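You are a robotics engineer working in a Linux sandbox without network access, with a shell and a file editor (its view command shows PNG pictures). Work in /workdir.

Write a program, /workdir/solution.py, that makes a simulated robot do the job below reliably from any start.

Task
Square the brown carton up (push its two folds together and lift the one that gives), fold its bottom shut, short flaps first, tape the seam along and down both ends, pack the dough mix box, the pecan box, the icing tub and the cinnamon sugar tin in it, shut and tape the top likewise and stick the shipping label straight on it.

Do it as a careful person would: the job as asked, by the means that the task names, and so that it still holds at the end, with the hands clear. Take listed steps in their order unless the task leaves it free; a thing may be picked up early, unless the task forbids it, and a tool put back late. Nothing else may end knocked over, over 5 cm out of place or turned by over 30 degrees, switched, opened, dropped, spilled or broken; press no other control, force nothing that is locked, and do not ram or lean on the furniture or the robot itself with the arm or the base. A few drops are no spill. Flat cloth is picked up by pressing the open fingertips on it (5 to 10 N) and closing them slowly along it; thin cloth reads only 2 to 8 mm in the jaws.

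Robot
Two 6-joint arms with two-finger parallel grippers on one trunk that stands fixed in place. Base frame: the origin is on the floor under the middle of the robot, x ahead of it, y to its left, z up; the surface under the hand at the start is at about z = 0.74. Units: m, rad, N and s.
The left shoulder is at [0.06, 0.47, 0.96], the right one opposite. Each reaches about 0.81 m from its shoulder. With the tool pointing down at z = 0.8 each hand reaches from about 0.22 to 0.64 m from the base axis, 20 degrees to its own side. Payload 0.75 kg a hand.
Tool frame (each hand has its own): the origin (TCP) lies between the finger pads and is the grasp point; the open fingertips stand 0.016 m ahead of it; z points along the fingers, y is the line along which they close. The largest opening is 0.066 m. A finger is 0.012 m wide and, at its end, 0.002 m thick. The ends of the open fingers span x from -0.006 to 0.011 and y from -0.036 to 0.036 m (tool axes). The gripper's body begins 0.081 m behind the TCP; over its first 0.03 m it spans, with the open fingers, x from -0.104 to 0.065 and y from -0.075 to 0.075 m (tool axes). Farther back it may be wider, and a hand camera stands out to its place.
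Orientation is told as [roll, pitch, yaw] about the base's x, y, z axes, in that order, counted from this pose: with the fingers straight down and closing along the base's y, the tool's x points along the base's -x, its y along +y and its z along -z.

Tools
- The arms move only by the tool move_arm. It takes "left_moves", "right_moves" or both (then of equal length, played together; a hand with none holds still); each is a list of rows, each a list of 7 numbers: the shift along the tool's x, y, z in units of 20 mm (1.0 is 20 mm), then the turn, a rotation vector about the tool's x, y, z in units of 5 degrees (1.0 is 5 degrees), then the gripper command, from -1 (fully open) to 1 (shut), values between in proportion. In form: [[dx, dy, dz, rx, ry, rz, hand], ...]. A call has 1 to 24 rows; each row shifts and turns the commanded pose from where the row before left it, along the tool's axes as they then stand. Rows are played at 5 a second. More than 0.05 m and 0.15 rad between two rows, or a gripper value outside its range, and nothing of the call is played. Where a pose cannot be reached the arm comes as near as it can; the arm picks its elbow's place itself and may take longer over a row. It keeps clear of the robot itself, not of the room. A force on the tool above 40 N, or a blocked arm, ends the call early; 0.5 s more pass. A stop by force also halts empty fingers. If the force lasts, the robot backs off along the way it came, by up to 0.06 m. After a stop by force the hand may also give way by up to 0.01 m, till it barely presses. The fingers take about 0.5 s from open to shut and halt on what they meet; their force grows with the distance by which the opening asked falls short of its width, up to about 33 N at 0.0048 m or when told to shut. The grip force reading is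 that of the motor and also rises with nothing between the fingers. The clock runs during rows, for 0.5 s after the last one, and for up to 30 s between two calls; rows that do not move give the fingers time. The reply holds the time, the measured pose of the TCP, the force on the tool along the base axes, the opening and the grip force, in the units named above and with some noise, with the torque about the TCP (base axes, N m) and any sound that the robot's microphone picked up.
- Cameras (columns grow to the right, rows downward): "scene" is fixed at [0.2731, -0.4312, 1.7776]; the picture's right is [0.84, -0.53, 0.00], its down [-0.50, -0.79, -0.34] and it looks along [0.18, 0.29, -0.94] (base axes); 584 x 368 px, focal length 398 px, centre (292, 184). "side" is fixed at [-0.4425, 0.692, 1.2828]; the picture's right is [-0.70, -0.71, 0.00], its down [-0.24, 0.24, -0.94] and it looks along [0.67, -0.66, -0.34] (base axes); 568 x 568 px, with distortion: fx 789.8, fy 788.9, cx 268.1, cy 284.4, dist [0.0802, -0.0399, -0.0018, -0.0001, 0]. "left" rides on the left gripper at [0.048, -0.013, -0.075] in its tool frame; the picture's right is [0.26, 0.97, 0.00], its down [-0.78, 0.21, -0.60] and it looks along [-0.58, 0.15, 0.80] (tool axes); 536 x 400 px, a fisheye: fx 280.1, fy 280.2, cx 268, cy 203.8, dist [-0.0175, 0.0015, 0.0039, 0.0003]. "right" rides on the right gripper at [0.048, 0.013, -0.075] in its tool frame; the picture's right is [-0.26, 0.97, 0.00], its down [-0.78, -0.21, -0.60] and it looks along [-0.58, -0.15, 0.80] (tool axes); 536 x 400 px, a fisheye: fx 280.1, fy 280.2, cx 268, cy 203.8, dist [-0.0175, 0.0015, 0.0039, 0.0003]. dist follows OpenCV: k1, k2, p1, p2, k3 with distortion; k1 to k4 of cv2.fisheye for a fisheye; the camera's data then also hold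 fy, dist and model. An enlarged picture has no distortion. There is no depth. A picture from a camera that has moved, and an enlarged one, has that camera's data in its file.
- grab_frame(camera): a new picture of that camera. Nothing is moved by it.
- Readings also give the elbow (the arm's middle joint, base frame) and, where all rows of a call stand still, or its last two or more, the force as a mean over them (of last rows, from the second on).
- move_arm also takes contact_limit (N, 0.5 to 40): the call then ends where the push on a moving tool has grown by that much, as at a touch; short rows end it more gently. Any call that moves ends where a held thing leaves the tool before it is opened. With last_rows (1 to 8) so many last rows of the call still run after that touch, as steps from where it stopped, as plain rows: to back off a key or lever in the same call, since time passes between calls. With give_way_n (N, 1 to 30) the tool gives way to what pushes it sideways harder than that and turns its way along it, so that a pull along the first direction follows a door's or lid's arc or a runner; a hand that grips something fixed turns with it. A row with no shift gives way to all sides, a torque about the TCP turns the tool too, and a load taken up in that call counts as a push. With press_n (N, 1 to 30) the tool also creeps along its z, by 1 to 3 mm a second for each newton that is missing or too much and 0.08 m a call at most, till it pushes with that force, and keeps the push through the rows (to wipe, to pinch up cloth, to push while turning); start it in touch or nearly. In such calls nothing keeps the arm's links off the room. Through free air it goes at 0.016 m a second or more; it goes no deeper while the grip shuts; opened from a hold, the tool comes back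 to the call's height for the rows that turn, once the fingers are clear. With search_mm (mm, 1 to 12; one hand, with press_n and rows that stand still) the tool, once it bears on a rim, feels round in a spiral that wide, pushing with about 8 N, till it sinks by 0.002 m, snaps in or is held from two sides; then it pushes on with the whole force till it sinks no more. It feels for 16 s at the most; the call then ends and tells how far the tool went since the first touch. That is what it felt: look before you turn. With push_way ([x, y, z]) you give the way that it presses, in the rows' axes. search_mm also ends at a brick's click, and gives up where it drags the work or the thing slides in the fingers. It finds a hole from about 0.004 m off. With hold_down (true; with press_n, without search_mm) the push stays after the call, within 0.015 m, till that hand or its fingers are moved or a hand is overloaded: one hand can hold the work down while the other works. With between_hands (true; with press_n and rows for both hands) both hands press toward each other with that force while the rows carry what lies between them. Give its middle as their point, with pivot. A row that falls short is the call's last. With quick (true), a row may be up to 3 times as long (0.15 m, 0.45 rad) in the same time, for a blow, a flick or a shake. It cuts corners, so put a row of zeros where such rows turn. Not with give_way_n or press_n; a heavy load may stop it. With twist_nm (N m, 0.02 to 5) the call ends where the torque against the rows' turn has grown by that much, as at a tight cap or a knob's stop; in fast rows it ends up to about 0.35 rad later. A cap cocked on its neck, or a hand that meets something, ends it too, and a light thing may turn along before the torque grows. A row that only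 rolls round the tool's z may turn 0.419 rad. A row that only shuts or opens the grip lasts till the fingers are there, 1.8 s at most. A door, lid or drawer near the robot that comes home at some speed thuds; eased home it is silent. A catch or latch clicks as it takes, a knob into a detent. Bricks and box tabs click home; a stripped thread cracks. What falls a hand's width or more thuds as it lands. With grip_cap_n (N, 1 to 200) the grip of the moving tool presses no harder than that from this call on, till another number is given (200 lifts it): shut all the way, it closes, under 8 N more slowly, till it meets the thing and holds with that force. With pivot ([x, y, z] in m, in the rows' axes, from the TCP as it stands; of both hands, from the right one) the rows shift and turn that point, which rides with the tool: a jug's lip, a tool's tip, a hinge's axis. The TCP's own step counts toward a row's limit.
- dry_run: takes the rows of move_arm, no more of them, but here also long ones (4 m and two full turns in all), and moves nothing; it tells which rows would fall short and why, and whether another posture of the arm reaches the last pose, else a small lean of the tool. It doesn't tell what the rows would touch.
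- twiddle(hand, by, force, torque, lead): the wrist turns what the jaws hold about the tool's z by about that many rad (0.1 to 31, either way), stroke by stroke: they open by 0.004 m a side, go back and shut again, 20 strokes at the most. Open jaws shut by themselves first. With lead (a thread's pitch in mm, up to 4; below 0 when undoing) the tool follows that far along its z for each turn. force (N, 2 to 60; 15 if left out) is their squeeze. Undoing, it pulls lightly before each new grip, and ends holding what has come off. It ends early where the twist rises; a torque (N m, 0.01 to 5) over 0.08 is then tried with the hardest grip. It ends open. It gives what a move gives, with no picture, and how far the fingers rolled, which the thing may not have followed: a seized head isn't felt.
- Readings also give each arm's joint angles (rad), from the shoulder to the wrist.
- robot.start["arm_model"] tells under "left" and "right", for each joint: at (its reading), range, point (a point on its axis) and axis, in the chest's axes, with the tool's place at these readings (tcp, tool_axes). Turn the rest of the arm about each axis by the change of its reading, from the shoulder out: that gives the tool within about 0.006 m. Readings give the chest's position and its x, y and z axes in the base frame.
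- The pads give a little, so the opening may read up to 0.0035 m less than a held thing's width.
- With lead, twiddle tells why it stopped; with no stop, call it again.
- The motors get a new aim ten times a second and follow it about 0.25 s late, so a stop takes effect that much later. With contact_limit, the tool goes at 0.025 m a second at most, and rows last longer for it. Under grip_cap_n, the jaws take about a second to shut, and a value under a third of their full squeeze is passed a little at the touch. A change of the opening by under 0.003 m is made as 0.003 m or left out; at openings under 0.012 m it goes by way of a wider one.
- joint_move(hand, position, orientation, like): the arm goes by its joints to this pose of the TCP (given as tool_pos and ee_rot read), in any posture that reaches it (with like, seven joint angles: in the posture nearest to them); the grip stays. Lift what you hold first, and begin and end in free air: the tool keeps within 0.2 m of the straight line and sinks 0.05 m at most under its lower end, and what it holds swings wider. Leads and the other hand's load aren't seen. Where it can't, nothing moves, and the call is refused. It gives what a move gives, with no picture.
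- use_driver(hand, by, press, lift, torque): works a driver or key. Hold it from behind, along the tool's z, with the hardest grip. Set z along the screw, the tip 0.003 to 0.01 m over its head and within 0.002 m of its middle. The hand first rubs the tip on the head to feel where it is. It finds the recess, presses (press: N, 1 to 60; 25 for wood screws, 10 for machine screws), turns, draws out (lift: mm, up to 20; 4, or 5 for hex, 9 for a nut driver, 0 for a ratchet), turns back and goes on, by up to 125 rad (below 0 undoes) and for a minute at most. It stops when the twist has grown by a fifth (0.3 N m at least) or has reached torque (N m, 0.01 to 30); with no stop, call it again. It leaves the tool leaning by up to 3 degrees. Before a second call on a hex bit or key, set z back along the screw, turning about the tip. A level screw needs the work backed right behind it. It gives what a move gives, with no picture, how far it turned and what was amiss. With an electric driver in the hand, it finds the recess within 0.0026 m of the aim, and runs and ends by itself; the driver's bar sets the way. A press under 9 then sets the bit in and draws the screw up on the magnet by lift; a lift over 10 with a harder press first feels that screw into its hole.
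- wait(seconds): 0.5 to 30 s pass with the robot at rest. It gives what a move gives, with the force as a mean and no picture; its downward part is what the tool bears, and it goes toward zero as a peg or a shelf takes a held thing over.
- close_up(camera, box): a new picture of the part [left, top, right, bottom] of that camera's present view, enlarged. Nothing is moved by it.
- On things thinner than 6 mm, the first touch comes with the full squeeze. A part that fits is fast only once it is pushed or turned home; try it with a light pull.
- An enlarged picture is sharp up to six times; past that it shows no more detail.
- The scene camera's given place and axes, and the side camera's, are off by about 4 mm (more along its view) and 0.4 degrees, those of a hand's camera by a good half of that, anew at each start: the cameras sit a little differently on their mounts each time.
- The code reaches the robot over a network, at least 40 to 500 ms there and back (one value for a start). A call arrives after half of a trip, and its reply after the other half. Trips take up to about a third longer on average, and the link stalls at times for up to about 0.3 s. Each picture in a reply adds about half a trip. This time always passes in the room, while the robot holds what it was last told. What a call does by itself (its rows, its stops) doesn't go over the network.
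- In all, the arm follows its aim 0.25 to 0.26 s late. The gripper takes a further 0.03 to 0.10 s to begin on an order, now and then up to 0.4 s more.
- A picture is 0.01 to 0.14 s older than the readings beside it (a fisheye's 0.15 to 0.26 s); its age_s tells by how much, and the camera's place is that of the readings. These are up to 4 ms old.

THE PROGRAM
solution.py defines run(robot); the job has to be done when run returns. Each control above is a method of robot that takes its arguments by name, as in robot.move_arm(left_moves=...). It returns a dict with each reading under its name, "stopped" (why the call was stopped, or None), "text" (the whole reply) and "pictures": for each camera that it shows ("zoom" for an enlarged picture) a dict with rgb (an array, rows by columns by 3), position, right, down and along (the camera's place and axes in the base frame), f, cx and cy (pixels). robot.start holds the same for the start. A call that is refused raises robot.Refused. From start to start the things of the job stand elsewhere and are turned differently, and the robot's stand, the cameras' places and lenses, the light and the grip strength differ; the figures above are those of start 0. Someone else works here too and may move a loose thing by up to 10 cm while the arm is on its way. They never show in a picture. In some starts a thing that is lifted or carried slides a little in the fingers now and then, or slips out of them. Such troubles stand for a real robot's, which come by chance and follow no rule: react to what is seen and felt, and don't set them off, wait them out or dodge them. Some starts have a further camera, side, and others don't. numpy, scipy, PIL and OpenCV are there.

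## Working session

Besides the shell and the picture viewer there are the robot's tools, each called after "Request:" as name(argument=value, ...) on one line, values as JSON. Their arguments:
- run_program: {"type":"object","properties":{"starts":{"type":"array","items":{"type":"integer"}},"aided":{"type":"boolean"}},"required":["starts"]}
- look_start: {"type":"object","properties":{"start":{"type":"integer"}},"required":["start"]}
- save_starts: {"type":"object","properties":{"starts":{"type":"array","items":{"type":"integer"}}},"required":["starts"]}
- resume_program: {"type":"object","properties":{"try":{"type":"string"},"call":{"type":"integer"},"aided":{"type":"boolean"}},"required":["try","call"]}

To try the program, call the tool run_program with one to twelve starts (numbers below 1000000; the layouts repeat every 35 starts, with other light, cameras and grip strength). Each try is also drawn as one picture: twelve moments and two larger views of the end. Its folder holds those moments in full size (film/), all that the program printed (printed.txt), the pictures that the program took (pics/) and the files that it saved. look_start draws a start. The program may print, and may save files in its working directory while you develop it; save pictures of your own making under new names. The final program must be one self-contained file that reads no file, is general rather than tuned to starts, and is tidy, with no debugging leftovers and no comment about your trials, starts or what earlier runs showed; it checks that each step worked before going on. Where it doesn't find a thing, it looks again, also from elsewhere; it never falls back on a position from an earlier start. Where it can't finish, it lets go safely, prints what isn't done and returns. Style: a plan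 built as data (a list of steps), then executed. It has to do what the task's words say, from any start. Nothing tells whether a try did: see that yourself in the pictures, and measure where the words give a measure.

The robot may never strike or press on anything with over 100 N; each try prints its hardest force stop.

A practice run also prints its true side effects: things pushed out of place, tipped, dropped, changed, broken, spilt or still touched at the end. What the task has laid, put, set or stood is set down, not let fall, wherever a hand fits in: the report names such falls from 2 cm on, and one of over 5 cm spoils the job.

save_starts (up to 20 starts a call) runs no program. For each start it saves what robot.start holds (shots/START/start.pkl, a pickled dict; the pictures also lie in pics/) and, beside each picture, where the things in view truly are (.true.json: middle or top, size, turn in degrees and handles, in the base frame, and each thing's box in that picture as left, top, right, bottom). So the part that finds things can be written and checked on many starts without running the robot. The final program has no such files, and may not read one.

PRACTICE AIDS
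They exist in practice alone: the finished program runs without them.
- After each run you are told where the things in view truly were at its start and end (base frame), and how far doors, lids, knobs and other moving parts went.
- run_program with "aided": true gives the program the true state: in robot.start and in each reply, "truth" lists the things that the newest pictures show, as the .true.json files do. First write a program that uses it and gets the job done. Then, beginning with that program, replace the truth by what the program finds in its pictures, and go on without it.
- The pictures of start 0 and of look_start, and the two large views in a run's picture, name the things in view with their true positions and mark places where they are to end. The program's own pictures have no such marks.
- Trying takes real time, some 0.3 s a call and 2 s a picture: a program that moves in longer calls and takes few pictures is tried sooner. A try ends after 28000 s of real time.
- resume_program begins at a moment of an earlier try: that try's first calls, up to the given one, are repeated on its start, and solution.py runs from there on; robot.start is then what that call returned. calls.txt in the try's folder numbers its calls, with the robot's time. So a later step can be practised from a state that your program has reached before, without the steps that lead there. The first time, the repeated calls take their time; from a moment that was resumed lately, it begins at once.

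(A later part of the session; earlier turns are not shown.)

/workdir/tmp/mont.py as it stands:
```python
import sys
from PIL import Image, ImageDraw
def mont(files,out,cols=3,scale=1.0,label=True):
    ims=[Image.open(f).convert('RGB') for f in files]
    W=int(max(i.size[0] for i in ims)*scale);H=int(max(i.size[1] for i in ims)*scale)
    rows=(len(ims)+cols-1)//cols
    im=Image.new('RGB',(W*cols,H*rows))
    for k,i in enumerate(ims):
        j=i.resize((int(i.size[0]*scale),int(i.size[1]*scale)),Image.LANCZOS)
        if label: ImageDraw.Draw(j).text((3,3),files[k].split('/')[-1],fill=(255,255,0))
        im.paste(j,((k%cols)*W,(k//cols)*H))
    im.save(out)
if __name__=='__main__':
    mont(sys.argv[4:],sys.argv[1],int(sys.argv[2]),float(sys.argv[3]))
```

```bash
cd /workdir && cat src/c_room.py src/d_carton.py src/dev.py src/z_try.py
```

```text
TABLE = 0.74
FINGER_BALLS = np.array([(0, 1, 15, 1), (9, 1, 15, 1), (-1, 4, 2, 4), (9, 4, 2, 4), (-4, 7, -12, 7), (9, 7, -12, 7),
                         (-8, 10, -28, 10), (10, 10, -28, 10), (-11, 13, -45, 13), (11, 13, -45, 13),
                         (-11, 13, -66, 13), (11, 13, -66, 13)]) / 1000
BODY_BALLS = np.array([(x, y, -90, 14) for x in (-17, 17) for y in (-62, -37, -12, 12, 37, 62)]
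                      + [(52, 17, -82, 17), (-90, 0, -118, 28), (-55, 0, -120, 22)]
                      + [(0, 0, z, 38) for z in (-130, -165, -200)]) / 1000
BODY = 6 + len(BODY_BALLS)


class Block:
    """A box-shaped piece of the room."""

    def __init__(self, centre, size, R=np.eye(3)):
        self.centre, self.half, self.R = np.array(centre, float), np.array(size, float) / 2, R

    def distance(self, points):
        d = np.abs((points - self.centre) @ self.R) - self.half
        return np.linalg.norm(np.maximum(d, 0), axis=-1) + np.minimum(d.max(-1), 0)


def balls(hand, q, width):
    """Centres and radii of balls that fill the forearm, the hand's body, the fingers and the load, in this order."""
    p, R, wrist, elbow = hand.chain.forward(q)
    finger = FINGER_BALLS + vec(0, width / 2, 0, 0)
    own = np.vstack([BODY_BALLS * vec(1, -hand.side, 1, 1), finger, finger * vec(1, -1, 1, 1), hand.load])
    along = np.linspace(0.15, 1, 6)[:, None]
    centres = np.concatenate([wrist[..., None, :] + along * (elbow - wrist)[..., None, :],
                              p[..., None, :] + own[:, :3] @ np.swapaxes(R, -1, -2)], -2)
    return centres, np.concatenate([np.full(6, 0.04), own[:, 3]])


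def route(free, start, goal, low, high, detour):
    """Postures that lead from start to goal by free straight legs, found by growing two trees."""
    chance = np.random.default_rng(detour)
    trees = [[start]], [[goal]]
    found = [start, goal] if not detour and free(start, goal) else None
    for k in range(1500):
        if found:
            break
        mine, others = trees[k % 2], trees[1 - k % 2]
        aim = np.clip(start + (goal - start) * chance.random() + chance.normal(0, 0.25 + k / 600, 6), low, high)
        base = min(mine, key=lambda way: np.abs(way[-1] - aim).sum())
        aim = base[-1] + (aim - base[-1]) * chance.uniform(0.3, 1)
        if abs(aim[4]) > 0.15 and free(base[-1], aim):
            mine.append(base + [aim])
            meet = min(others, key=lambda way: np.abs(way[-1] - aim).sum())
            if free(aim, meet[-1]):
                found = (mine[-1] + meet[::-1])[::1 - 2 * (k % 2)]
    if not found:
        return None
    way, k = [], 0
    while k < len(found) - 1:
        k = next(j for j in range(len(found) - 1, k, -1) if j == k + 1 or not detour and free(found[k], found[j]))
        way.append(found[k])
    return way


class Way:
    """Poses of one hand that it can go through, with the choice that gave them and their joint angles."""

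    def __init__(self, hand, option, poses, q, merit):
        self.hand, self.option, self.poses, self.q, self.merit = hand, option, poses, q, merit


class Mover(Arms):
    """Arms that know the room: they pick ways that they can follow, and travel around things."""

    def __init__(self, robot):
        super().__init__(robot)
        self.room = {'table': [Block((0.7, 0, TABLE - 0.1), (1.1, 3, 0.2))],
                     'stand': [Block((-0.13, 0, 0.73), (0.6, 1.5, 0.2))]}

    def other(self, hand):
        return self.left if hand is self.right else self.right

    def gaps(self, hand, q, width, touch=(), ignore=()):
        """The least gap to the room; the fingers and the load may meet what is to be touched."""
        centres, radii = balls(hand, q, width)
        base = Block(hand.chain.shoulder - 0.05 * UP, (0.16, 0.16, 0.24))
        gaps = [(base.distance(centres[..., 6:, :]) - radii[6:]).min(-1)]
        for name, blocks in self.room.items():
            n = BODY if name in touch else None
            gaps += [(b.distance(centres[..., :n, :]) - radii[:n]).min(-1) for b in blocks if name not in ignore]
        return np.min(gaps, axis=0)

    def ways(self, hand, make, options, touch=(), ignore=(), width=0.066, gap=0.02):
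        """The ways that the hand can follow, best first. Each option is a cost followed by arguments for make."""
        paths = [make(*option[1:]) for option in options]
        p, R = (np.array([[getattr(pose, k) for pose in path] for path in paths]) for k in 'pR')
        found = []
        for flipped in (False, True):
            q, room = hand.chain.inverse(p.reshape(-1, 3), R.reshape(-1, 3, 3), flipped)
            q, room = q.reshape(len(paths), -1, 6), room.reshape(len(paths), -1)
            ease = np.minimum(room - 0.07, np.abs(q[..., 4]) - 0.2).min(1) / 0.2
            smooth = np.abs(np.diff(q, axis=1)).max((1, 2), initial=0) < 1.0
            for k in np.flatnonzero((ease > 0) & smooth):
                clear = self.gaps(hand, q[k], width, touch, ignore).min() / gap
                cost = options[k][0] + 0.02 * np.abs(q[k, 0] - hand.q).max() + 0.3 * flipped
                if clear > 0:
                    found.append(Way(hand, options[k][1:], paths[k], q[k], min(ease[k], 1) + min(clear, 1) - cost))
        return sorted(found, key=lambda way: -way.merit)

    def choose(self, hand, make, options, **rules):
        found = self.ways(hand, make, options, **rules)
        if not found:
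            raise Unfinished('the %s hand has no free way within its reach' % hand.name)
        return found[0]

    def legs(self, hand, goal, ignore, detour):
        """Postures that lead to a goal, clear of the room and of the other arm."""
        other = self.other(hand)
        there, sizes = balls(other, other.q, other.width)

        def gaps(q):
            centres, radii = balls(hand, q, hand.width)
            apart = np.linalg.norm(centres[..., None, :] - there, axis=-1) - radii[:, None] - sizes
            return np.minimum(self.gaps(hand, q, hand.width, ignore=ignore), apart.min((-1, -2)) - 0.01)

        ends = np.array([hand.q, goal])
        at_ends = gaps(ends) - 0.004

        def free(a, b):
            q = np.linspace(a, b, 3 + int(np.abs(b - a) @ vec(20, 20, 15, 8, 8, 6)))
            needed = (at_ends + 0.04 * np.abs(q[:, None] - ends)[..., :3].max(-1)).min(-1)
            return np.all(gaps(q) > np.minimum(needed, 0.035))

        way = route(free, hand.q, goal, hand.chain.low + 0.1, hand.chain.high - 0.1, detour)
        if way is None:
            raise Unfinished('the %s arm finds no free route' % hand.name)
        strides = (1 + detour) * vec(0.6, 0.6, 0.6, 0.3, 0.3, 0.2)
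        stops = [q for a, b in zip([hand.q] + way, way) for q in np.linspace(a, b, 2 + int(np.abs(b - a) @ strides))[1:]]
        return [q for q in stops[:-1] if abs(q[4]) > 0.12] + stops[-1:]

    def travel(self, hand, goal, ignore=()):
        """Go to a posture by the joints; where the robot refuses a leg, take another route."""
        for detour in range(5):
            if all(self.jump(hand, q) for q in self.legs(hand, goal, ignore, detour)):
                return
        raise Unfinished('the %s arm refuses every route' % hand.name)

    def enter(self, *ways):
        """Take up the first pose of each way."""
        for way in ways:
            if way.poses[0].grip not in (None, way.hand.goal.grip):
                self.grip(way.hand, way.poses[0].grip)
            self.travel(way.hand, way.q[0])


HALF_LONG, HALF_WIDE, WALL, FLAP = 0.122, 0.087, 0.111, 0.085
LEFT, RIGHT, FAR, NEAR = SIDES = (1, 0), (-1, 0), (0, 1), (0, -1)


class Carton:
    """The standing carton: the middle of its upper rim, its heading and the angles of its upper flaps (90 is shut)."""

    def __init__(self, centre, facing, angles=(0, 0, 0, 0)):
        self.c, self.facing, self.angles = np.array(centre, float), facing, dict(zip(SIDES, angles))
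        self.v, self.u = heading(facing), heading(facing + 90)
        self.R = np.column_stack([self.v, self.u, UP])

    def at(self, along, across=0.0, up=0.0):
        return self.c + along * self.u + across * self.v + up * UP

    def out(self, side):
        return side[0] * self.u + side[1] * self.v

    def flap(self, side, angle):
        """The middle of a flap's hinge, the direction from there to its edge, and its outer normal."""
        out, cos, sin = self.out(side), np.cos(angle * DEG), np.sin(angle * DEG)
        hinge = self.at(side[0] * HALF_LONG, side[1] * HALF_WIDE, -0.004 * abs(side[0]))
        return hinge, UP * cos - out * sin, out * cos + UP * sin

    def on(self, side, angle, radius, off=0.002):
        hinge, along, normal = self.flap(side, angle)
        return hinge + radius * along + off * normal

    def walls(self):
        height = self.c[2] - TABLE
        return [Block(self.at(a * HALF_LONG, b * HALF_WIDE, -height / 2),
                      (0.178 if a else 0.004, 0.248 if b else 0.004, height), self.R) for a, b in SIDES]

    def flaps(self):
        blocks = []
        for side, angle in self.angles.items():
            hinge, along, normal = self.flap(side, angle)
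            blocks.append(Block(hinge + FLAP / 2 * along, (FLAP, 0.162 if side[0] else 0.24, 0.004),
                                np.column_stack([along, np.cross(normal, along), normal])))
        return blocks


np.set_printoptions(precision=4, suppress=True, linewidth=200)
LOG=open('log.txt','a'); J=None; CAM='side'
def log(*a): print(*a,file=LOG,flush=True)
def truth(r,name):
    for t in r.get('truth',[]):
        if t['name']==name: return t
def brief(T):
    o=[]
    for t in T:
        n=t['name']
        if n=='brown carton': o.append('BOX%.0f,%.0f,%.0f/y%.0f/t%s'%(*np.array(t['centre'])*1000,t['yaw'],t['tilt']))
        elif 'now' in t and (abs(t['now'])>2.5 and 'back wall' not in n and 'right wall' not in n): o.append(''.join(w[0] if w!='back' else 'K' for w in n.split()[2:]).replace('f','F',1).replace('bF','b').replace('tF','t').replace('bf','b').replace('tf','t')+'%.0f'%t['now'])
        elif n in [g.name for g in GOODS]: o.append('%s%.0f,%.0f,%.0f/%s'%(n[:3],*((np.array(t['centre'])-J.box.c)@J.box.R*1000),t['tilt']))
        elif "gun" in n and (t['tilt'] or len(J.right.load)): o.append('GUN%.0f,%.0f,%.0f/t%s'%(*((np.array(t['centre'])-J.box.c)@J.box.R*1000),t['tilt']))
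    return ' '.join(sorted(o))
def note(tag,*ways):
    log(tag,' | '.join('%s %s m%.2f q%s'%(w.hand.name[0],w.option,w.merit,np.round(w.q[0]/DEG).astype(int)) for w in ways))
def see(tag,cam='side',P=None,half=0.24):
    A=J.arms; T=[]
    if cam:
        if cam=='side' and not has_side(): cam='scene'
        V=VIEWS.get(cam) or VIEWS.setdefault(cam,A.look(cam)); P=vec(0.4,-0.17,0.92) if P is None else P
        h=half*V.f[0]/np.linalg.norm(P-V.p); c=V.project(P); H,W=V.rgb.shape[:2]; h=min(h,H/2-1); c=np.clip(c,h,vec(W,H)-h)
        T=A.robot.close_up(camera=cam,box=[float(x) for x in (*(c-h),*(c+h))]).get('truth',[])
    else: T=A.reply.get('truth',[])
    s=f"{tag} #{CALLS[0]} "
    for h in A.hands:
        t=str(np.round((h.p-h.goal.p)*1000).astype(int))
        if h.side>0 and np.linalg.norm(h.p-PREV[0])<0.001: continue
        if h.side>0: PREV[0]=h.p
        if np.linalg.norm(h.p[:2]-vec(0.4,-0.2))<0.42: s+=f"|{h.name[0]} e{np.round((h.p-h.goal.p)*1000).astype(int)} F{np.round(h.force).astype(int)} w{h.width*1000:.0f} "
    b=brief(T).split(); new=[x for x in b if x not in LAST]; LAST[:]=b or LAST
    log(s,A.heard.replace('heard: ','*'),' '.join(new)); A.heard=''
PREV=[0]; VIEWS={}; CALLS=[0]; LAST=[]
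class Counted:
    def __init__(s,r): s.r=r; s.start=r.start; s.Refused=r.Refused
    def __getattr__(s,n):
        def f(**k): CALLS[0]+=1; return getattr(s.r,n)(**k)
        return f
class Eyes:
    def __init__(s,A): s.A=A; s.T={}
    def grab(s,cams=('scene',)):
        s.T={t['name']:t for c in cams for t in s.A.robot.grab_frame(camera=c)['truth']}; return s.T
    def lying(s):
        t=s.grab()['brown carton']; log(' lying',t['centre'],t['yaw'],t['tilt']); return vec(*t['centre'][:2],TABLE),t['yaw']+90
    def standing(s,prior):
        T=s.grab(('scene','side') if has_side() else ('scene',)); F=[x for n,x in T.items() if n.endswith('flap')]
        long=lambda x:'front' in x['name'] or 'back' in x['name']
        fs=[((bearing(x['axis'])+(90 if long(x) else 0))-prior.facing+90)%180-90+prior.facing for x in F]
        f=np.mean([a for a,x in zip(fs,F) if long(x)] or fs); B=Carton(prior.c,f); C=[]; S=[]
        for x in F:
            d=np.array(x['pivot'])-prior.c; side=(0,int(np.sign(d@B.v))) if long(x) else (int(np.sign(d@B.u)),0); S.append(side)
            C.append(np.array(x['pivot'])-B.out(side)*(0.0865 if long(x) else 0.1215))
        top=max(x['pivot'][2] for x in F); c=np.mean(C,0); c[2]=0.937 if top>0.9 else 0.851; B=Carton(c,f,list(prior.angles.values()))
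        for x,side in zip(F,S):
            if x['pivot'][2]>c[2]-0.03: B.angles[side]=x['now']
        log(' box',B.c,round(f),list(B.angles.values()),'top',top); return B
    def good(s,g):
        t=s.grab(('scene','side') if has_side() else ('scene',))[g.name]; return np.array(t['centre'])-g.size[2]/2*UP,t['yaw']
    def gun(s):
        A=s.A; A.grip(A.right,OPEN); A.enter(A.choose(A.right,lambda k:[Pose(vec(0.44,-0.55,0.93),turn(UP,k)@gun_grasp(38))],choices((10,-10,20,-20)))); g=s.grab(('right','scene'))['red tape gun']
        return np.array(g['centre']),g['yaw']
def begin(robot,call0=0,grips=(OPEN,OPEN),angles=(0,0,0,0)):
    global J
    CALLS[0]=call0; J=Job(Counted(robot)); A=J.arms
    for h,g in zip(A.hands,grips):
        h.goal.grip=OPEN if g=='hold' else g; A.jump(h,h.q)
        if g=='hold': A.go(h,h.goal.but(-0.011*UP,push=-14*UP))
    J.box=Carton((0.4,-0.18,0.937),FACING,angles)
    return J
def why(A,hand,make,options,touch=(),ignore=(),width=0.066,gap=0.02):
    out=[]
    for o in options:
        P=make(*o[1:])
        for fl in (0,1):
            q,room=hand.chain.inverse(np.array([p.p for p in P]),np.array([p.R for p in P]),fl)
            g=A.gaps(hand,q,width,touch,ignore); j=np.abs(np.diff(q,axis=0)).max(initial=0)
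            names=[n for n in A.room if n not in ignore and A.gaps(hand,q,width,touch,[m for m in A.room if m!=n]).min()<0.003]
            sc=min((room.min()-0.07)/0.2,(np.abs(q[:,4]).min()-0.2)/0.2,g.min()/gap,(1-j)*3)
            out.append((sc,'%s fl%d room %.2f@%d q5 %.0f@%d jump %.2f gap %.0f@%d %s q%s'%(o[1:],fl,room.min(),room.argmin(),np.abs(q[:,4]).min()/DEG,np.abs(q[:,4]).argmin(),j,g.min()*1000,g.argmin(),names,np.round(q[room.argmin()]/DEG).astype(int))))
    for s in sorted(out,reverse=True)[:4]: log('   ',s[1])
_choose=Mover.choose
def choose(A,hand,make,options,**k):
    try: return _choose(A,hand,make,options,**k)
    except Unfinished: why(A,hand,make,options,**k); raise
Mover.choose=choose
def has_side():
    if 'side' not in VIEWS:
        try: VIEWS['side']=J.arms.look('side')
        except J.arms.robot.Refused: VIEWS['side']=None
    return VIEWS['side'] is not None
def gun_rel(tag):
    h=J.right; see(tag,P=h.p,half=0.2); r=J.arms.robot.grab_frame(camera='right'); g=truth(r,'red tape gun')
    if g: log('   gun',g['yaw'],g['tilt'],'in tool',np.round((np.array(g['centre'])-h.p)@h.R*1000),'slant',round(np.arccos(-h.R[2,2])/DEG),'w',h.width)
def tell(tag,cam=None,half=0.13):
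    A=J.arms; h=J.right; B=J.box; P=h.p+h.R@h.point
    T=A.reply.get('truth',[])
    if cam:
        V=VIEWS.get(cam) or VIEWS.setdefault(cam,A.look(cam)); c=V.project(P+0.03*UP); k=half*V.f[0]/np.linalg.norm(P-V.p); H,W=V.rgb.shape[:2]; c=np.clip(c,k,vec(W,H)-k)
        T=A.robot.close_up(camera=cam,box=[float(x) for x in (*(c-k),*(c+k))]).get('truth',[])
    b=brief(T).split(); new=[x for x in b if x not in LAST]; LAST[:]=b or LAST
    log('%s #%d vuz%s lag%s w%.1f'%(tag,CALLS[0],np.round((P-B.c)@B.R*1000).astype(int),np.round(h.lag()@B.R*1000).astype(int),h.width*1000),A.heard.replace('heard: ','*'),' '.join(new)); A.heard=''
def run(robot):
    J=begin(robot,335,(SHUT,SHUT),(0,0,0,0))
    try:
        J.stand_up(vec(0.40,-0.285,0),0,0); J.splay(); [(J.relay(g),J.pack(g)) for g in GOODS]
    except Unfinished as e: log('UNF',e)
```

```bash
cd /workdir && cat src/f_steps.py
```

```text
FACING = 46
GUN_WEIGHT, GUN_DROOP = 4, 4
PADS = vec(0.004, 0, 0.009)
GUN_GRIP, GUN_ROLLER, GUN_SLANT = vec(-0.040, -0.017, -0.002), vec(0.142, -0.051, 0), 60
GUN_BALLS = np.array([(11, 8, 0, 29), (62, 8, 0, 29), (36, 34, 0, 29), (36, -18, 0, 29), (100, -28, 0, 26),
                      (136, -43, 0, 24), (-90, -17, 0, 17), (-138, -17, 0, 17)]) / 1000


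class Good:
    """A thing to be packed: its size, and its place along and across the carton."""

    def __init__(self, name, size, weight, berth):
        self.name, self.size, self.weight, self.berth, self.round = name, vec(*size), weight, berth, size[0] == size[1]


GOODS = (Good('dough mix box', (0.11, 0.052, 0.068), 2, (-0.045, -0.037)),
         Good('pecan box', (0.09, 0.046, 0.052), 1, (0.05, 0.04)),
         Good('icing tub', (0.054, 0.054, 0.058), 1, (0.058, -0.037)),
         Good('cinnamon sugar tin', (0.046, 0.046, 0.07), 1, (-0.055, 0.04)))


def gun_grasp(slant):
    """The tool's axes in the tape gun's, for fingers that slant toward the roller."""
    return frame(vec(np.sin(slant * DEG), 0, -np.cos(slant * DEG)), x=vec(1, 0, 0))


class Job:
    """The steps of the job."""

    def __init__(self, robot):
        self.arms = Mover(robot)
        self.left, self.right = self.arms.hands
        self.eyes = Eyes(self.arms)
        self.room = self.arms.room
        self.spot = vec(0.39, -0.05, TABLE)

    def move(self, *arguments, **options):
        stopped = self.arms.move(*arguments, **options)
        if stopped:
            raise Unfinished('a move was stopped: ' + stopped)

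    def go(self, hand, way, **options):
        self.move(**{hand.name: way}, **options)

    def park(self, *hands):
        for hand in hands:
            self.arms.travel(hand, vec(25 * hand.side, -35, 125, 0, 80, 0) * DEG)

    def model(self, box):
        self.box = box
        self.room['walls'], self.room['flaps'] = box.walls(), box.flaps()
        return box

    def stand_up(self, place, goal, below):
        """Take the lying carton by its uppermost near flap, and stand it on its far end with flaps this long below."""
        arms, hand = self.arms, self.right
        self.park(self.left, self.right)
        front, facing = self.eyes.lying()
        u, v = heading(facing + 90), heading(facing)
        self.room['walls'] = [Block(front + 0.087 * UP, (0.281, 0.25, 0.178), np.column_stack([v, u, UP]))]
        self.room['flaps'] = []

        def path(skew, side, aside, first, last):
            def pose(point, pitch, swung, grip):
                R = turn(UP, swung) @ turn(u, pitch) @ frame(turn(UP, skew) @ v, y=-side * UP)
                return holding(point, R, grip)

            edge = front + aside * u - 0.098 * v + 0.175 * UP
            end = place + 0.087 * heading(goal) + aside * heading(goal + 90)
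            poses = [pose(edge - 0.06 * v + 0.09 * UP, first, 0, OPEN), pose(edge - 0.055 * v + 0.02 * UP, first, 0, OPEN),
                     pose(edge, first, 0, OPEN), pose(edge + 0.004 * v + 0.02 * UP, first, 0, SHUT)]
            for part, back, height, tilt, pitch, swung in (
                    (0.15, 0, 0.235, 0.3, 42, 0), (0.3, 0, 0.26, 0.6, 60, 0), (0.45, 0, 0.265, 0.8, 80, 0.1),
                    (0.8, 0.05, 0.235, 1, last + 6, 0.7), (1, 0.03, 0.21, 1, last + 3, 1), (1, 0.005, 0.19, 1, last, 1)):
                point = vec(*(edge + (end - edge) * part)[:2], TABLE + height + tilt * below) - back * heading(goal)
                poses.append(pose(point, pitch, swung * (goal - facing), SHUT))
            clear = poses[-1].but(0.02 * UP, grip=jaw(0.04))
            return poses + [clear, clear.but(0.03 * UP - 0.07 * heading(goal))]

        way = arms.choose(hand, path, choices((15, 25, 5, -10), (1, -1), (-0.01, -0.04), (25, 35), (91, 87, 83, 79)),
                          ignore=('walls',))
        note('T1', way)
        arms.enter(way)
        self.go(hand, way.poses[1:3], step=0.015)
        self.go(hand, way.poses[3], step=0.005)
        arms.grip(hand, SHUT)
        see('pinch')
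        self.go(hand, way.poses[4:-2], step=0.012, spin=4)
        see('carried')
        arms.feel(hand, -UP, 0.05, 0.004)
        arms.grip(hand, jaw(0.04))
        self.go(hand, way.poses[-2:], step=0.015)
        see('stood')
        self.model(Carton(place + (TABLE + WALL + below) * UP, goal))

    def clamp(self, track, squeeze, options):
        """Take the carton between two fingertips on its end walls, and lead it through a track of places and axes."""
        arms = self.arms

        def tip(end):
            def path(lean, away, roll):
                toward = turn(UP, away) @ vec(0, end, 0)
                R = frame(leaning(toward, lean), x=-UP) @ turn(UP, -end * roll)

                def pose(middle, axes, out, push=0):
                    u = end * axes[:, 1]
                    return holding(middle + (HALF_LONG + out) * u, axes @ R, SHUT, -push * u)

                return ([pose(*track[0], 0.05).but(0.04 * UP), pose(*track[0], 0.025), pose(*track[0], 0)]
                        + [pose(*stop, 0, squeeze) for stop in track]
                        + [pose(*track[-1], 0.02), pose(*track[-1], 0.05).but(0.04 * UP)])
            return path

        ways = [arms.choose(hand, tip(hand.side), options, ignore=('walls', 'flaps'), width=0.0) for hand in arms.hands]
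        note('clamp', *ways)
        arms.enter(*ways)
        self.move(*(way.poses[1] for way in ways))
        arms.settle(*arms.hands)
        self.move(*(way.poses[2:4] for way in ways), step=0.008)
        see('touch')
        for k in range(3, len(track) + 3, 2):
            self.move(*(way.poses[k:min(k + 2, len(track) + 3)] for way in ways), step=0.006, spin=3)
            see('k%d' % k)
        self.move(*(way.poses[-2:] for way in ways), step=0.008)
        see('free')

    def swivel(self, place, facing, squeeze=5, leans=(40, 32, 50)):
        """Slide and turn the shut carton on the table."""
        self.park(self.left, self.right)
        box = self.model(self.eyes.standing(self.box))
        goal = Carton((*place[:2], box.c[2]), facing, box.angles.values())
        self.clamp([(box.c + (goal.c - box.c) * t - 0.025 * UP, turn(UP, box.facing + (facing - box.facing) * t))
                    for t in np.linspace(0, 1, 5)], squeeze, choices(leans, (0, -20, 20, -40), (0, 180)))
        self.model(goal)

    def tip_over(self):
        """Lay the carton on its far wall, with its open top toward the robot."""
        self.park(self.left, self.right)
        box = self.model(self.eyes.standing(self.box))
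        lever = vec(-HALF_WIDE - 0.048, 0, WALL + FLAP - 0.03)

        def stop(angle):
            R = turn(vec(0, 1, 0), angle)
            ahead = max(0, ((R - turn(vec(0, 1, 0), 50)) @ lever)[0])
            middle = box.at(0, -0.048 + ahead, TABLE - box.c[2] + (R @ lever)[2] + 0.003 * (angle > 0))
            return middle, box.R @ turn(vec(0, 1, 0), min(angle, 48))

        self.clamp([stop(angle) for angle in np.linspace(0, 90, 10)], 12, choices((97,), (0, -10, 10), (-30, -20, -10)))

    def fold_short(self):
        """Fold both short flaps in, and bend a long one over them so that it keeps them down."""
        arms, left, right = self.arms, self.left, self.right
        self.park(left, right)
        box = self.model(self.eyes.standing(self.box))
        u, v = box.u, box.v
        angles = np.linspace(0, 97, 9)

        def two_tips(lean):
            R = frame(leaning(u, lean), x=u)
            ready = holding(box.on(LEFT, 0, 0.066, 0.03), R, OPEN)
            poses = [holding(box.on(LEFT, a, 0.066), R, OPEN) for a in angles]
            return [ready.but(0.03 * UP + 0.01 * u), ready] + poses + [poses[-1].but(0.09 * u + 0.05 * UP)]

        def one_pad(lean, tilt):
            R = frame(turn(u, -tilt) @ leaning(-u, lean), x=-v)
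            pad = TIP + vec(0, 0.033 * np.sign(-u @ R[:, 1]), 0)
            ready = holding(box.on(RIGHT, 0, 0.07, 0.02), R, OPEN, offset=pad)
            poses = [holding(box.on(RIGHT, a, 0.07), R, OPEN, offset=pad) for a in angles]
            wedge = holding(box.at(0, -0.005, -0.024), R, OPEN)
            return [ready.but(0.045 * UP), ready] + poses + [wedge.but(0.012 * UP), wedge, wedge.but(-0.14 * R[:, 2])]

        rules = dict(ignore=('flaps',), touch=('walls',))
        pusher = arms.choose(left, two_tips, choices((58, 52, 65, 72)), **rules)
        wedger = arms.choose(right, one_pad, choices((8,), (12, 18, 6)), **rules)
        note('S1', pusher, wedger)
        arms.enter(wedger, pusher)
        self.move(pusher.poses[1], wedger.poses[1])
        see('beside')
        self.move(pusher.poses[2:11], wedger.poses[2:11], step=0.01)
        see('shorts')
        self.go(right, wedger.poses[11:13], step=0.005)
        self.go(left, pusher.poses[11], step=0.015)
        see('wedged')
        box.angles.update({LEFT: 100, RIGHT: 100})
        self.model(box)

    def fold_long(self):
        """Fold both long flaps over the short ones, and keep them shut with the left hand's two fingertips."""
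        arms, left, right = self.arms, self.left, self.right
        box = self.model(self.eyes.standing(self.box))
        u, v = box.u, box.v

        def pinch(lean, side):
            def pose(angle, back, grip):
                hinge, along, _ = box.flap(FAR, angle)
                z = -along * np.cos(lean * DEG) - u * np.sin(lean * DEG)
                return holding(hinge + 0.038 * along + 0.072 * u - back * z, frame(z, x=-side * u), grip)

            return ([pose(0, 0.09, jaw(0.05)), pose(0, 0, jaw(0.05))] + [pose(a, 0, SHUT) for a in (16, 32, 48, 64, 52, 40)]
                    + [pose(40, 0.09, jaw(0.03))])

        def finger(lean, away):
            def pose(angle, along=0.07, off=0.003):
                return holding(box.on(NEAR, angle, 0.062, off) + along * u, R, SHUT)

            toward = heading(box.facing + away)
            R = frame(leaning(toward, lean), x=toward)
            return ([pose(0, off=0.03).but(0.04 * UP), pose(0, off=0.03)] + [pose(a) for a in (0, 15, 30, 45, 60, 75, 88)]
                    + [pose(88, -0.04), pose(90, -0.04, 0.08)])

        def straddle(lean, along):
            R = frame(leaning(u, lean), x=u)
            return [holding(box.at(along, across, up), R, OPEN)
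                    for across, up in ((0.035, 0.095), (0.032, 0.055), (0.012, 0.038), (0, 0.02), (0, 0.002))]

        rules = dict(ignore=('flaps',), touch=('walls',), gap=0.01)
        bender = arms.choose(left, pinch, choices((52, 58, 46, 64, 70), (1, -1)), **rules)
        closer = arms.choose(right, finger, choices((35, 28, 45), (210, 230, 190)), width=0.0, **rules)
        holder = arms.choose(left, straddle, choices((50, 56, 44), (0.045, 0.06)), **rules)
        note('S3', bender, closer, holder)
        arms.enter(bender)
        self.go(left, bender.poses[1], step=0.015)
        arms.grip(left, SHUT)
        see('pinch')
        self.go(left, bender.poses[2:6], spin=4)
        see('bent')
        arms.grip(right, SHUT)
        self.go(right, right.goal.but(-0.14 * right.goal.R[:, 2]), step=0.012)
        box.angles[FAR] = 60
        self.model(box)
        see('out')
        arms.enter(closer)
        self.go(right, closer.poses[1])
        self.move([bender.poses[k].but(push=-force * v) for k, force in zip((5, 5, 5, 5, 6, 7, 7), (0, 3, 4, 3, 1.5, 0, 0))],
                  closer.poses[2:9], step=0.01, spin=4)
        see('near')
        self.go(right, closer.poses[9], step=0.015)
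        self.go(right, closer.poses[9].but(-0.006 * UP, push=-12 * UP), step=0.005)
        see('near shut')
        arms.grip(left, jaw(0.03))
        self.go(left, bender.poses[8], step=0.015)
        box.angles.update({LEFT: 90, RIGHT: 90, NEAR: 90, FAR: 35})
        self.model(box)
        see('released')
        arms.enter(holder)
        self.go(left, holder.poses[1:], step=0.01)
        self.go(left, holder.poses[-1].but(-0.008 * UP, push=-14 * UP), step=0.005)
        see('both')
        self.go(right, [closer.poses[9], closer.poses[10]], step=0.015)
        box.angles[FAR] = 90
        self.model(box)
        see('held')

    def splay(self):
        """Bend both long flaps outward, each hand against the other."""
        arms = self.arms
        self.park(self.left, self.right)
        box = self.model(self.eyes.standing(self.box))
        u, v = box.u, box.v

        def path(side, R, grip):
            def pose(angle, off=-0.004, force=0):
                return holding(box.on(side, angle, 0.06, off) + 0.06 * u, R, grip, force * box.flap(side, angle)[2])

            return ([pose(0, -0.035).but(0.06 * UP), pose(0, -0.035), pose(0)]
                    + [pose(a, force=-0.15 * a) for a in (-12, -24, -36, -48)] + [pose(-15), pose(-10).but(0.07 * UP)])

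        def one_tip(lean, away):
            toward = turn(UP, away) @ u
            return path(NEAR, frame(leaning(toward, lean), x=toward), SHUT)

        def two_tips(lean, side):
            return path(FAR, frame(leaning(-v, lean), x=side * v), OPEN)

        rules = dict(touch=('walls', 'flaps'), gap=0.01)
        ways = (arms.choose(self.left, one_tip, choices((50, 56, 44, 62), (20, 35, 5)), width=0.0, **rules),
                arms.choose(self.right, two_tips, choices((8, 0), (-1, 1)), **rules))
        note('splay', *ways)
        arms.enter(*ways)
        self.move(*(way.poses[1:3] for way in ways), step=0.01)
        see('in')
        self.move(*(way.poses[3:7] for way in ways), step=0.006)
        see('wide')
        self.move(*(way.poses[7:] for way in ways), step=0.01)
        see('splayed')

    def pick(self, hand, good, leans):
        """Take one of the goods from where it stands. Returns the tool's axes and its depth in the good's frame."""
        arms = self.arms
        foot, facing = self.eyes.good(good)
        self.room[good.name] = [Block(foot + good.size[2] / 2 * UP, good.size, turn(UP, facing))]
        height = good.size[2] - 0.018

        def grasp(lean):
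            return frame(leaning(vec(1, 0, 0), lean), x=vec(1, 0, 0))

        def path(lean, yaw):
            R = turn(UP, facing + yaw) @ grasp(lean)
            down = holding(foot + height * UP, R, OPEN)
            return [down.but(-0.07 * R[:, 2]), down, down.but(0.11 * UP, grip=SHUT)]

        yaws = range(0, 360, 30 if good.round else 180)
        way = arms.choose(hand, path, [(0.06 * k, lean, yaw) for k, lean in enumerate(leans) for yaw in yaws], touch=(good.name,))
        note('pick', way)
        arms.enter(way)
        arms.settle(hand)
        self.go(hand, way.poses[1], step=0.01)
        arms.play({hand: [hand.goal.but(grip=SHUT)] * 7}, grip_cap_n=20)
        see('grasp', P=hand.p)
        del self.room[good.name]
        R = grasp(way.option[0])
        sole = TIP - height * UP @ R
        spots = [vec(x, 0, z) for x in np.linspace(-1, 1, 3) * (good.size[0] - good.size[1]) / 2 for z in (0.024, good.size[2] - 0.024)]
        hand.carry(np.array([(*(sole + spot @ R), good.size[1] / 2) for spot in spots]), good.weight, sole)
        self.go(hand, way.poses[2], step=0.012)
        return R

    def put(self, way, good):
        """Go down a way with one of the goods till it stands, let go, and go back up."""
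        arms, hand = self.arms, way.hand
        arms.enter(way)
        arms.settle(hand)
        self.go(hand, way.poses[1:], step=0.01)
        see('down', P=hand.p)
        log(arms.feel(hand, -UP, 0.04))
        hand.carry()
        arms.grip(hand, jaw(good.size[1] + 0.01))
        see('let go', P=hand.p)
        self.go(hand, [pose.but(grip=hand.goal.grip) for pose in way.poses[-2::-1]], step=0.015)
        arms.grip(hand, OPEN)

    def relay(self, good):
        """Set one of the goods where the right hand can take it."""
        grasp = self.pick(self.left, good, (22, -22, 28, -28))

        def path(yaw):
            down = holding(self.spot + 0.012 * UP, turn(UP, yaw) @ grasp, SHUT, offset=self.left.point)
            return [down.but(0.1 * UP), down.but(0.04 * UP), down]

        way = self.arms.choose(self.left, path, choices((110, -70, 90, -90, 130, -50)), touch=('table',))
        note('relay', way)
        self.put(way, good)
        self.park(self.left)

    def pack(self, good):
        """Set one of the goods into its quarter of the carton, tilted so that the hand keeps to the middle."""
        box = self.model(self.eyes.standing(self.box))
        grasp = self.pick(self.right, good, (-12,))
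        along, across = good.berth

        def path(tilt):
            def pose(part, height):
                R = turn(box.u, -np.sign(across) * tilt * part) @ turn(UP, box.facing + 90 * np.sign(along)) @ grasp
                return holding(box.at(along * (0.6 + 0.4 * part), across * part, height - WALL), R, SHUT, offset=self.right.point)

            return [pose(0.3, WALL + FLAP + 0.03), pose(0.5, 0.14), pose(1, 0.09), pose(1, 0.026)]

        way = self.arms.choose(self.right, path, choices((12, 15, 9)), touch=('walls',), gap=0.005, width=good.size[1])
        note('pack', way)
        self.put(way, good)

    def fetch_gun(self):
        arms, hand = self.arms, self.right
        centre, facing = self.gun_home = self.eyes.gun()
        G = turn(UP, facing)

        def path(skew, roll, slant):
            R = G @ turn(UP, skew) @ turn(vec(1, 0, 0), roll) @ gun_grasp(slant)
            grasp = holding(centre + G @ GUN_GRIP, R, jaw(0.05), offset=PADS)
            return [grasp.but(0.07 * UP), grasp, grasp.but(0.04 * UP, grip=SHUT), grasp.but(0.16 * UP, grip=SHUT)]

        way = arms.choose(hand, path, choices((0, -7, 7, -14, 14), (0, -6, 6), (15, 5)), touch=('table',), gap=0.01)
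        note('gun', way)
        arms.enter(way)
        self.go(hand, way.poses[1], step=0.01)
        arms.settle(hand)
        arms.grip(hand, SHUT)
        arms.grip(hand, SHUT)
        self.go(hand, way.poses[2], step=0.01)
        self.go(hand, way.poses[3], step=0.015)
        self.gun_way = way
        self.carry_gun()
        self.go(hand, hand.goal.but(0.14 * UP, R=hand.goal.R @ turn(vec(0, 1, 0), 35)))
        arms.play({hand: [hand.goal] * 10}, grip_cap_n=14)
        arms.grip(hand, SHUT, grip_cap_n=200)

    def carry_gun(self):
        grasp = gun_grasp(GUN_SLANT)
        self.right.carry(np.column_stack([(GUN_BALLS[:, :3] - GUN_GRIP) @ grasp + PADS, GUN_BALLS[:, 3]]), GUN_WEIGHT,
                         (GUN_ROLLER - GUN_GRIP) @ grasp + PADS)

    def tape(self):
        """Hold the long flaps shut, and run the gun up one end, along the seam and down the other end."""
        arms, left, right = self.arms, self.left, self.right
        box = self.model(self.eyes.standing(self.box))
        u, v, end, shift = box.u, box.v, HALF_LONG + 0.014, np.zeros(3)

        def fingertip(lean, away):
            toward = heading(box.facing + away)
            R = frame(leaning(toward, lean), x=toward)
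            return [holding(box.at(0.06, 0.064, up), R, SHUT) for up in (0.04, -0.002)]

        def roller(along, up, tilt, push=NO_PUSH):
            R = turn(u, -GUN_DROOP) @ frame(-v, x=turn(v, tilt) @ -UP) @ gun_grasp(GUN_SLANT)
            return holding(box.at(along, 0, up) + shift, R, SHUT, push, right.point)

        def on_top(along):
            return along, 0.014, np.interp(along, (-end, -0.04, 0.08), (first, middle, -30))

        def stroke(*tilts):
            nonlocal first, middle, last
            first, middle, last = tilts
            return ([roller(-end - 0.005, 0.028, first), roller(-end - 0.025, 0.01, first), roller(-end - 0.025, -0.048, first),
                     roller(-end + 0.02, -0.048, first)] + [roller(*on_top(a)) for a in np.linspace(-0.11, end + 0.015, 7)]
                    + [roller(end, 0, last), roller(end - 0.02, -0.06, last), roller(end + 0.03, -0.06, last + 15),
                       roller(end + 0.06, 0.05, last + 25)])

        def press(station, push, follow=0.8):
            """Press the roller on at a station, and let the track follow the surface. Tells whether tape was drawn."""
            arms.heard = ''
            self.go(right, roller(*station, push), step=0.006, spin=3)
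            shift[:] -= follow * unit(push) * (unit(push) @ right.lag()) if follow else 0
            drawn = arms.heard.count('rip')
            tell('%.3f %.3f' % station[:2])
            return drawn

        def lay(stations, push, patience):
            """Roll along stations; where no tape is drawn for a while, go back and try beside the track."""
            laid = 0
            for aside in (-0.012, 0.024, -0.036, 0.048, None):
                for k in range(laid, len(stations)):
                    if press(stations[k], push):
                        laid = k
                        if stations[k] == stations[-1]:
                            return
                    elif k - laid >= patience:
                        break
                else:
                    return
                if aside is None:
                    raise Unfinished('the tape does not stick')
                self.go(right, right.goal.but(-0.008 * unit(push), push=NO_PUSH), step=0.006)
                shift[:] += aside * v
                self.go(right, roller(*stations[laid]).but(-0.008 * unit(push)), step=0.01)

        first = middle = last = 0
        rules = dict(ignore=('flaps', 'walls'))
        bracer = arms.choose(left, fingertip, choices((48, 42, 55), (45, 55, 35, 65)), gap=0.005, width=0.0, **rules)
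        runner = arms.choose(right, stroke, choices((-4, -12), (-15, -22), (-70, -62)), width=0.022, **rules)
        note('tape', bracer, runner)
        stroke(*runner.option)
        arms.enter(runner)
        self.go(right, runner.poses[0])
        arms.settle(right)
        tell('hover', 'scene')
        self.go(right, runner.poses[1:3], step=0.015)
        self.go(left, left.goal.but(push=-50 * UP - 2 * u))
        shift += u * (arms.feel(right, u, 0.08, 0.004) - 0.025)
        lay([(-end, up, first) for up in (-0.048, -0.048, -0.048)], 9.5 * u, 2)
        lay([(-end, up, first) for up in (-0.048, -0.036, -0.024, -0.012, 0)], 9.5 * u, 3)
        press((-end + 0.004, 0.018, first), 4 * u, 0)
        press((-end + 0.016, 0.019, first), NO_PUSH, 0)
        lay([on_top(along) for along in (-0.12, *np.arange(-0.12, -0.03, 0.014))], -22 * UP, 4)
        self.go(left, left.goal.but(0.05 * UP, push=NO_PUSH), step=0.015)
        arms.grip(left, SHUT)
        self.go(left, bracer.poses, step=0.015)
        lay([on_top(along) for along in np.arange(-0.036, 0.07, 0.014)], -22 * UP, 3)
        self.go(left, left.goal.but(push=-50 * UP + 2 * u))
        for along in np.arange(0.07, 0.17, 0.006):
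            press(on_top(along), -22 * UP, 0)
            if right.lag()[2] > 0.005:
                break
            shift[2] -= 0.5 * right.lag()[2]
        for up, tilt, push in ((0.008, -40, -10 * UP - 2 * u), (0.004, -50, -4 * UP - 4 * u), (0.002, -60, -7 * u)):
            press((along, up, tilt), push, 0)
        lay([(along, up, last) for up in (0.002, 0.002, 0.002, -0.008, -0.018, -0.028, -0.038)], -9.5 * u, 3)
        press((along, -0.048, last), -9.5 * u)
        tell('down', 'side', 0.2)
        for tilt in (-60, -50, -42, -35):
            press((along, -0.048, tilt), -5 * u, 0)
        tell('cut', 'side', 0.15)
        for out, up in ((0.03, -0.05), (0.06, -0.03), (0.07, 0.02), (0.07, 0.06), (0.07, 0.09)):
            press((along + out, up, -45), NO_PUSH, 0)
        self.go(left, bracer.poses[0].but(0.05 * UP), step=0.015)
        tell('off', 'side', 0.24)

    def return_gun(self):
        arms, hand, way = self.arms, self.right, self.gun_way
        self.park(self.left)
        arms.travel(hand, way.q[3])
        self.go(hand, way.poses[2], step=0.01)
        self.go(hand, way.poses[1].but(0.003 * UP, grip=SHUT), step=0.005)
        hand.carry()
        arms.grip(hand, jaw(0.05))
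        self.go(hand, way.poses[0], step=0.01)
        box = self.box
        arms.grip(hand, OPEN)
        arms.enter(arms.choose(hand, lambda k, a: [Pose(box.at(-0.25, -0.03, -0.02), frame(leaning(turn(UP, k) @ -box.u, a), x=-box.u))], choices((0, -30, -60), (20, 10, 30))))
        arms.look('right')
        tell('end', 'scene', 0.4)
```

Request:
resume_program(try="086_start24", call=334, aided=true)

```text
start 24: the program ran to its end; ended at 451 s after 32 calls; force stops 0; side effects: none; picture: runs/087_start24/film.png
truly, at the start (base frame, m): brown carton middle [0.382, -0.01, 0.742], turned -92.0 degrees; dough mix box middle [0.395, 0.377, 0.779], turned -72.0 degrees; brown carton inside top [0.332, -0.008, 0.828], turned -92.0 degrees; pecan box middle [0.33, 0.262, 0.771], turned -72.0 degrees; icing tub middle [0.302, 0.378, 0.774], turned -75.0 degrees; cinnamon sugar tin middle [0.424, 0.265, 0.78], turned -75.0 degrees; shipping label middle [0.524, 0.175, 0.815], turned -99.0 degrees; brown carton left wall middle [0.383, 0.026, 0.749], turned to 2.0 degrees (shut 90.0, open 0.0); brown carton left bottom flap middle [0.288, 0.029, 0.749], turned to 0.0 degrees (shut 90.0, open 0.0); brown carton front bottom flap middle [0.283, -0.006, 0.742], turned to 0.0 degrees (shut 90.0, open 0.0); packing board middle [0.361, 0.323, 0.742], turned -75.0 degrees; brown carton back wall middle [0.375, -0.179, 0.752], turned to 178.0 degrees (shut 90.0, open 0.0); brown carton back bottom flap middle [0.277, -0.176, 0.752], turned to 0.0 degrees (shut 90.0, open 0.0); brown carton left top flap middle [0.478, 0.022, 0.749], turned to 0.0 degrees (shut 90.0, open 0.0); brown carton front top flap middle [0.481, -0.013, 0.742], turned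 to 0.0 degrees (shut 90.0, open 0.0); brown carton back top flap middle [0.474, -0.183, 0.752], turned to 0.0 degrees (shut 90.0, open 0.0)
truly, at the end (base frame, m): brown carton middle [0.485, -0.313, 0.797], turned -87.0 degrees; dough mix box middle [0.395, 0.377, 0.779], turned -72.0 degrees; brown carton inside top [0.398, -0.318, 0.748], turned -87.0 degrees; pecan box middle [0.33, 0.262, 0.771], turned -72.0 degrees; icing tub middle [0.302, 0.378, 0.774], turned -75.0 degrees; cinnamon sugar tin middle [0.424, 0.265, 0.78], turned -75.0 degrees; shipping label middle [0.524, 0.175, 0.815], turned -99.0 degrees; brown carton right top flap middle [0.404, -0.436, 0.892], turned to 0.3 degrees (shut 90.0, open 0.0); brown carton back top flap middle [0.312, -0.316, 0.896], turned to 1.1 degrees (shut 90.0, open 0.0); brown carton right wall middle [0.404, -0.436, 0.797], turned to 92.1 degrees (shut 90.0, open 0.0); packing board middle [0.361, 0.323, 0.742], turned -75.0 degrees; brown carton back wall middle [0.311, -0.316, 0.798], turned to 87.9 degrees (shut 90.0, open 0.0); brown carton front top flap middle [0.486, -0.313, 0.896], turned to -1.2 degrees (shut 90.0, open 0.0); red tape gun middle [0.472, -0.496, 0.769], turned -16.0 degrees; brown carton right bottom flap middle [0.404, -0.393, 0.746], turned to 89.7 degrees (shut 90.0, open 0.0); brown carton back bottom flap middle [0.354, -0.314, 0.742], turned to 90.0 degrees (shut 90.0, open 0.0)
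truly, parts that move: brown carton left wall turns from 90 (shut) to 0 (open) degrees: 2 at the start, 2 to 92.1 on the way, 92.1 at the end; brown carton left bottom flap turns from 90 (shut) to 0 (open) degrees: 0 at the start, 0 to 89.8 on the way, 89.7 at the end; brown carton front bottom flap turns from 90 (shut) to 0 (open) degrees: 0 at the start, 0 to 90.1 on the way, 90 at the end; brown carton back wall turns from 90 (shut) to 0 (open) degrees: 178 at the start, 87.9 to 178 on the way, 87.9 at the end; brown carton back bottom flap turns from 90 (shut) to 0 (open) degrees: 0 at the start, 0 to 90.1 on the way, 90 at the end; brown carton left top flap turns from 90 (shut) to 0 (open) degrees: 0 at the start, 0 to 0.2 on the way, 0.2 at the end; brown carton front top flap turns from 90 (shut) to 0 (open) degrees: 0 at the start, -15 to 1.9 on the way, -1.2 at the end; brown carton back top flap turns from 90 (shut) to 0 (open) degrees: 0 at the start, 0 to 1.4 on the way, 1.1 at the end
```

```bash
cd /workdir && cat tmp/sh2.sh tmp/lg.sh tmp/off.py; tmp/sh2.sh zoom 6 3 0.6
```

```text
#!/bin/bash
cd /workdir; rm -f tmp/a.png; d=${5:-$(ls -dt runs/* | head -1)}; date +%T; sed 's/  */ /g; s/\[ /[/g' $d/log.txt | cut -c1-220 | tail -${N:-70}
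[ "$2" -gt 0 ] && python3 tmp/mont.py tmp/a.png $3 $4 $(ls $d/pics/*$1.png | tail -$2); true
#!/bin/bash
/workdir/tmp/sh2.sh "$@" | sed 's/lag.-\?[0-9]* /lag[/; s/vuz.-\?[0-9]* /[/; s#/t[0-9]*##'
# offline kinematic run:  python3 tmp/off.py 'statements' [angles] [z]
import sys,pickle,os,time
os.chdir('/workdir/tmp'); open('log.txt','w').close()
src=open('../solution.py').read(); exec(src)
VERB=int(os.environ.get('V',0)); OUT=[]
def log(*a):
    if VERB: print(*a)
    elif a and str(a[0]).startswith('   '): OUT.append('\n'+' '.join(map(str,a)))
def see(*a,**k): pass
def note(tag,*ways): OUT.append(tag+' '+','.join('%s%.1f'%(str(tuple(round(x,3) if isinstance(x,float) else x for x in w.option)).replace(' ',''),w.merit) for w in ways))
APART=[9,'']
def put(h,pose,q):
    h.goal,h.goal_q,h.p,h.R,h.q=pose,q,pose.p,pose.R,q; h.width=max(0,(1-pose.grip)*0.033)
def play(A,paths,**o):
    for k in range(len(next(iter(paths.values())))):
        for h,P in paths.items():
            q,room=h.chain.nearest(P[k].p,P[k].R,h.q)
            if room<0.02 or abs(q[4])<0.12 or np.abs(q-h.q).max()>0.7: OUT.append('!%s room%.2f q%s'%(h.name[0],room,np.round(q/DEG).astype(int)))
            put(h,P[k],q)
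        (a,ra),(b,rb)=(balls(h,h.q,h.width) for h in A.hands)
        d=(np.linalg.norm(a[:,None]-b,axis=-1)-ra[:,None]-rb).min()
        if d<APART[0]: APART[:]=d,OUT[-1].split()[0] if OUT else ''
def jump(A,h,q):
    p,R,_,_=h.chain.forward(q); put(h,Pose(p,R,h.goal.grip),q); return True
Arms.play=play; Arms.jump=jump; Arms.take=lambda A,r:None; Arms.feel=lambda A,h,w,m,*a,**k:m/2
class Rb:
    start=pickle.load(open('../shots/24/start.pkl','rb'))
    def wait(**k): pass
class Eyes:
    def __init__(s,A): pass
    def standing(s,prior): return Carton(BOX[:3],BOX[3],list(prior.angles.values()))
    def lying(s): return vec(*BOX[:2],TABLE),BOX[3]
    def gun(s): return GUN
    def good(s,g): return GOODAT.pop(0)
GUN=vec(0.47,-0.55,0.769),5
def gun_rel(*a): pass
ang=eval(sys.argv[2]) if len(sys.argv)>2 else (0,0,0,0)
ZS=eval(sys.argv[3]) if len(sys.argv)>3 else (0.937,0.851)
CASES=eval(os.environ.get('C','[(0.40,-0.18,46),(0.37,-0.15,38),(0.37,-0.21,54),(0.46,-0.15,54),(0.46,-0.21,38),(0.45,-0.20,52)]'))
for z in ZS:
  for x,y,f in CASES:
    BOX=(x,y,z,f); OUT.clear(); APART[:]=9,''; t=time.time()
    J=Job(Rb); J.model(Carton((x,y,z),f,ang))
    try: exec(sys.argv[1])
    except Unfinished as e: OUT.append('UNF '+str(e))
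    print(BOX,' '.join(OUT)[:int(os.environ.get('W',700))],'| apart %.0f %s %.1fs'%(APART[0]*1000,APART[1],time.time()-t))
17:41:34
 lying [0.465, -0.17, 0.915] -90.0 180
T1 r (15, 1, -0.01, 25, 91) m1.96 q[76 -11 136 -85 53 34]
pinch #353 |r e[2 0 5] F[0 2 -4] w4 BOX471,-170,918/y-90/t177 Fb90 Ft-15 cin337,292,-157/0 dou397,391,-158/0 ici333,458,-163/0 lb90 lw92 pec269,357,-166/0 rb90
carried #356 |r e[-1 1 -1] F[-8 -2 0] w2 BOX484,-311,811/y-86/t91
stood #362 |r e[1 -3 0] F[12 5 0] w40 BOX485,-313,797/y-87/t90
 box [0.3979 -0.314 0.851 ] 3 [0, 0.3, -1.2, 1.1] top 0.853
 (62, 20) fl0 room 0.05@0 q5 16@6 jump 0.26 gap 20@1 [] q[69 62 23 -3 33 4]
 (62, 20) fl1 room -0.03@0 q5 16@6 jump 0.26 gap 20@1 [] q[69 62 23 177 -33 -176]
 (62, 5) fl1 room -0.05@0 q5 16@6 jump 0.27 gap 24@1 [] q[65 68 11 -157 -43 154]
 (62, 5) fl0 room -0.05@0 q5 16@6 jump 0.27 gap 24@1 [] q[65 68 11 23 43 -26]
UNF the left hand has no free way within its reach
```

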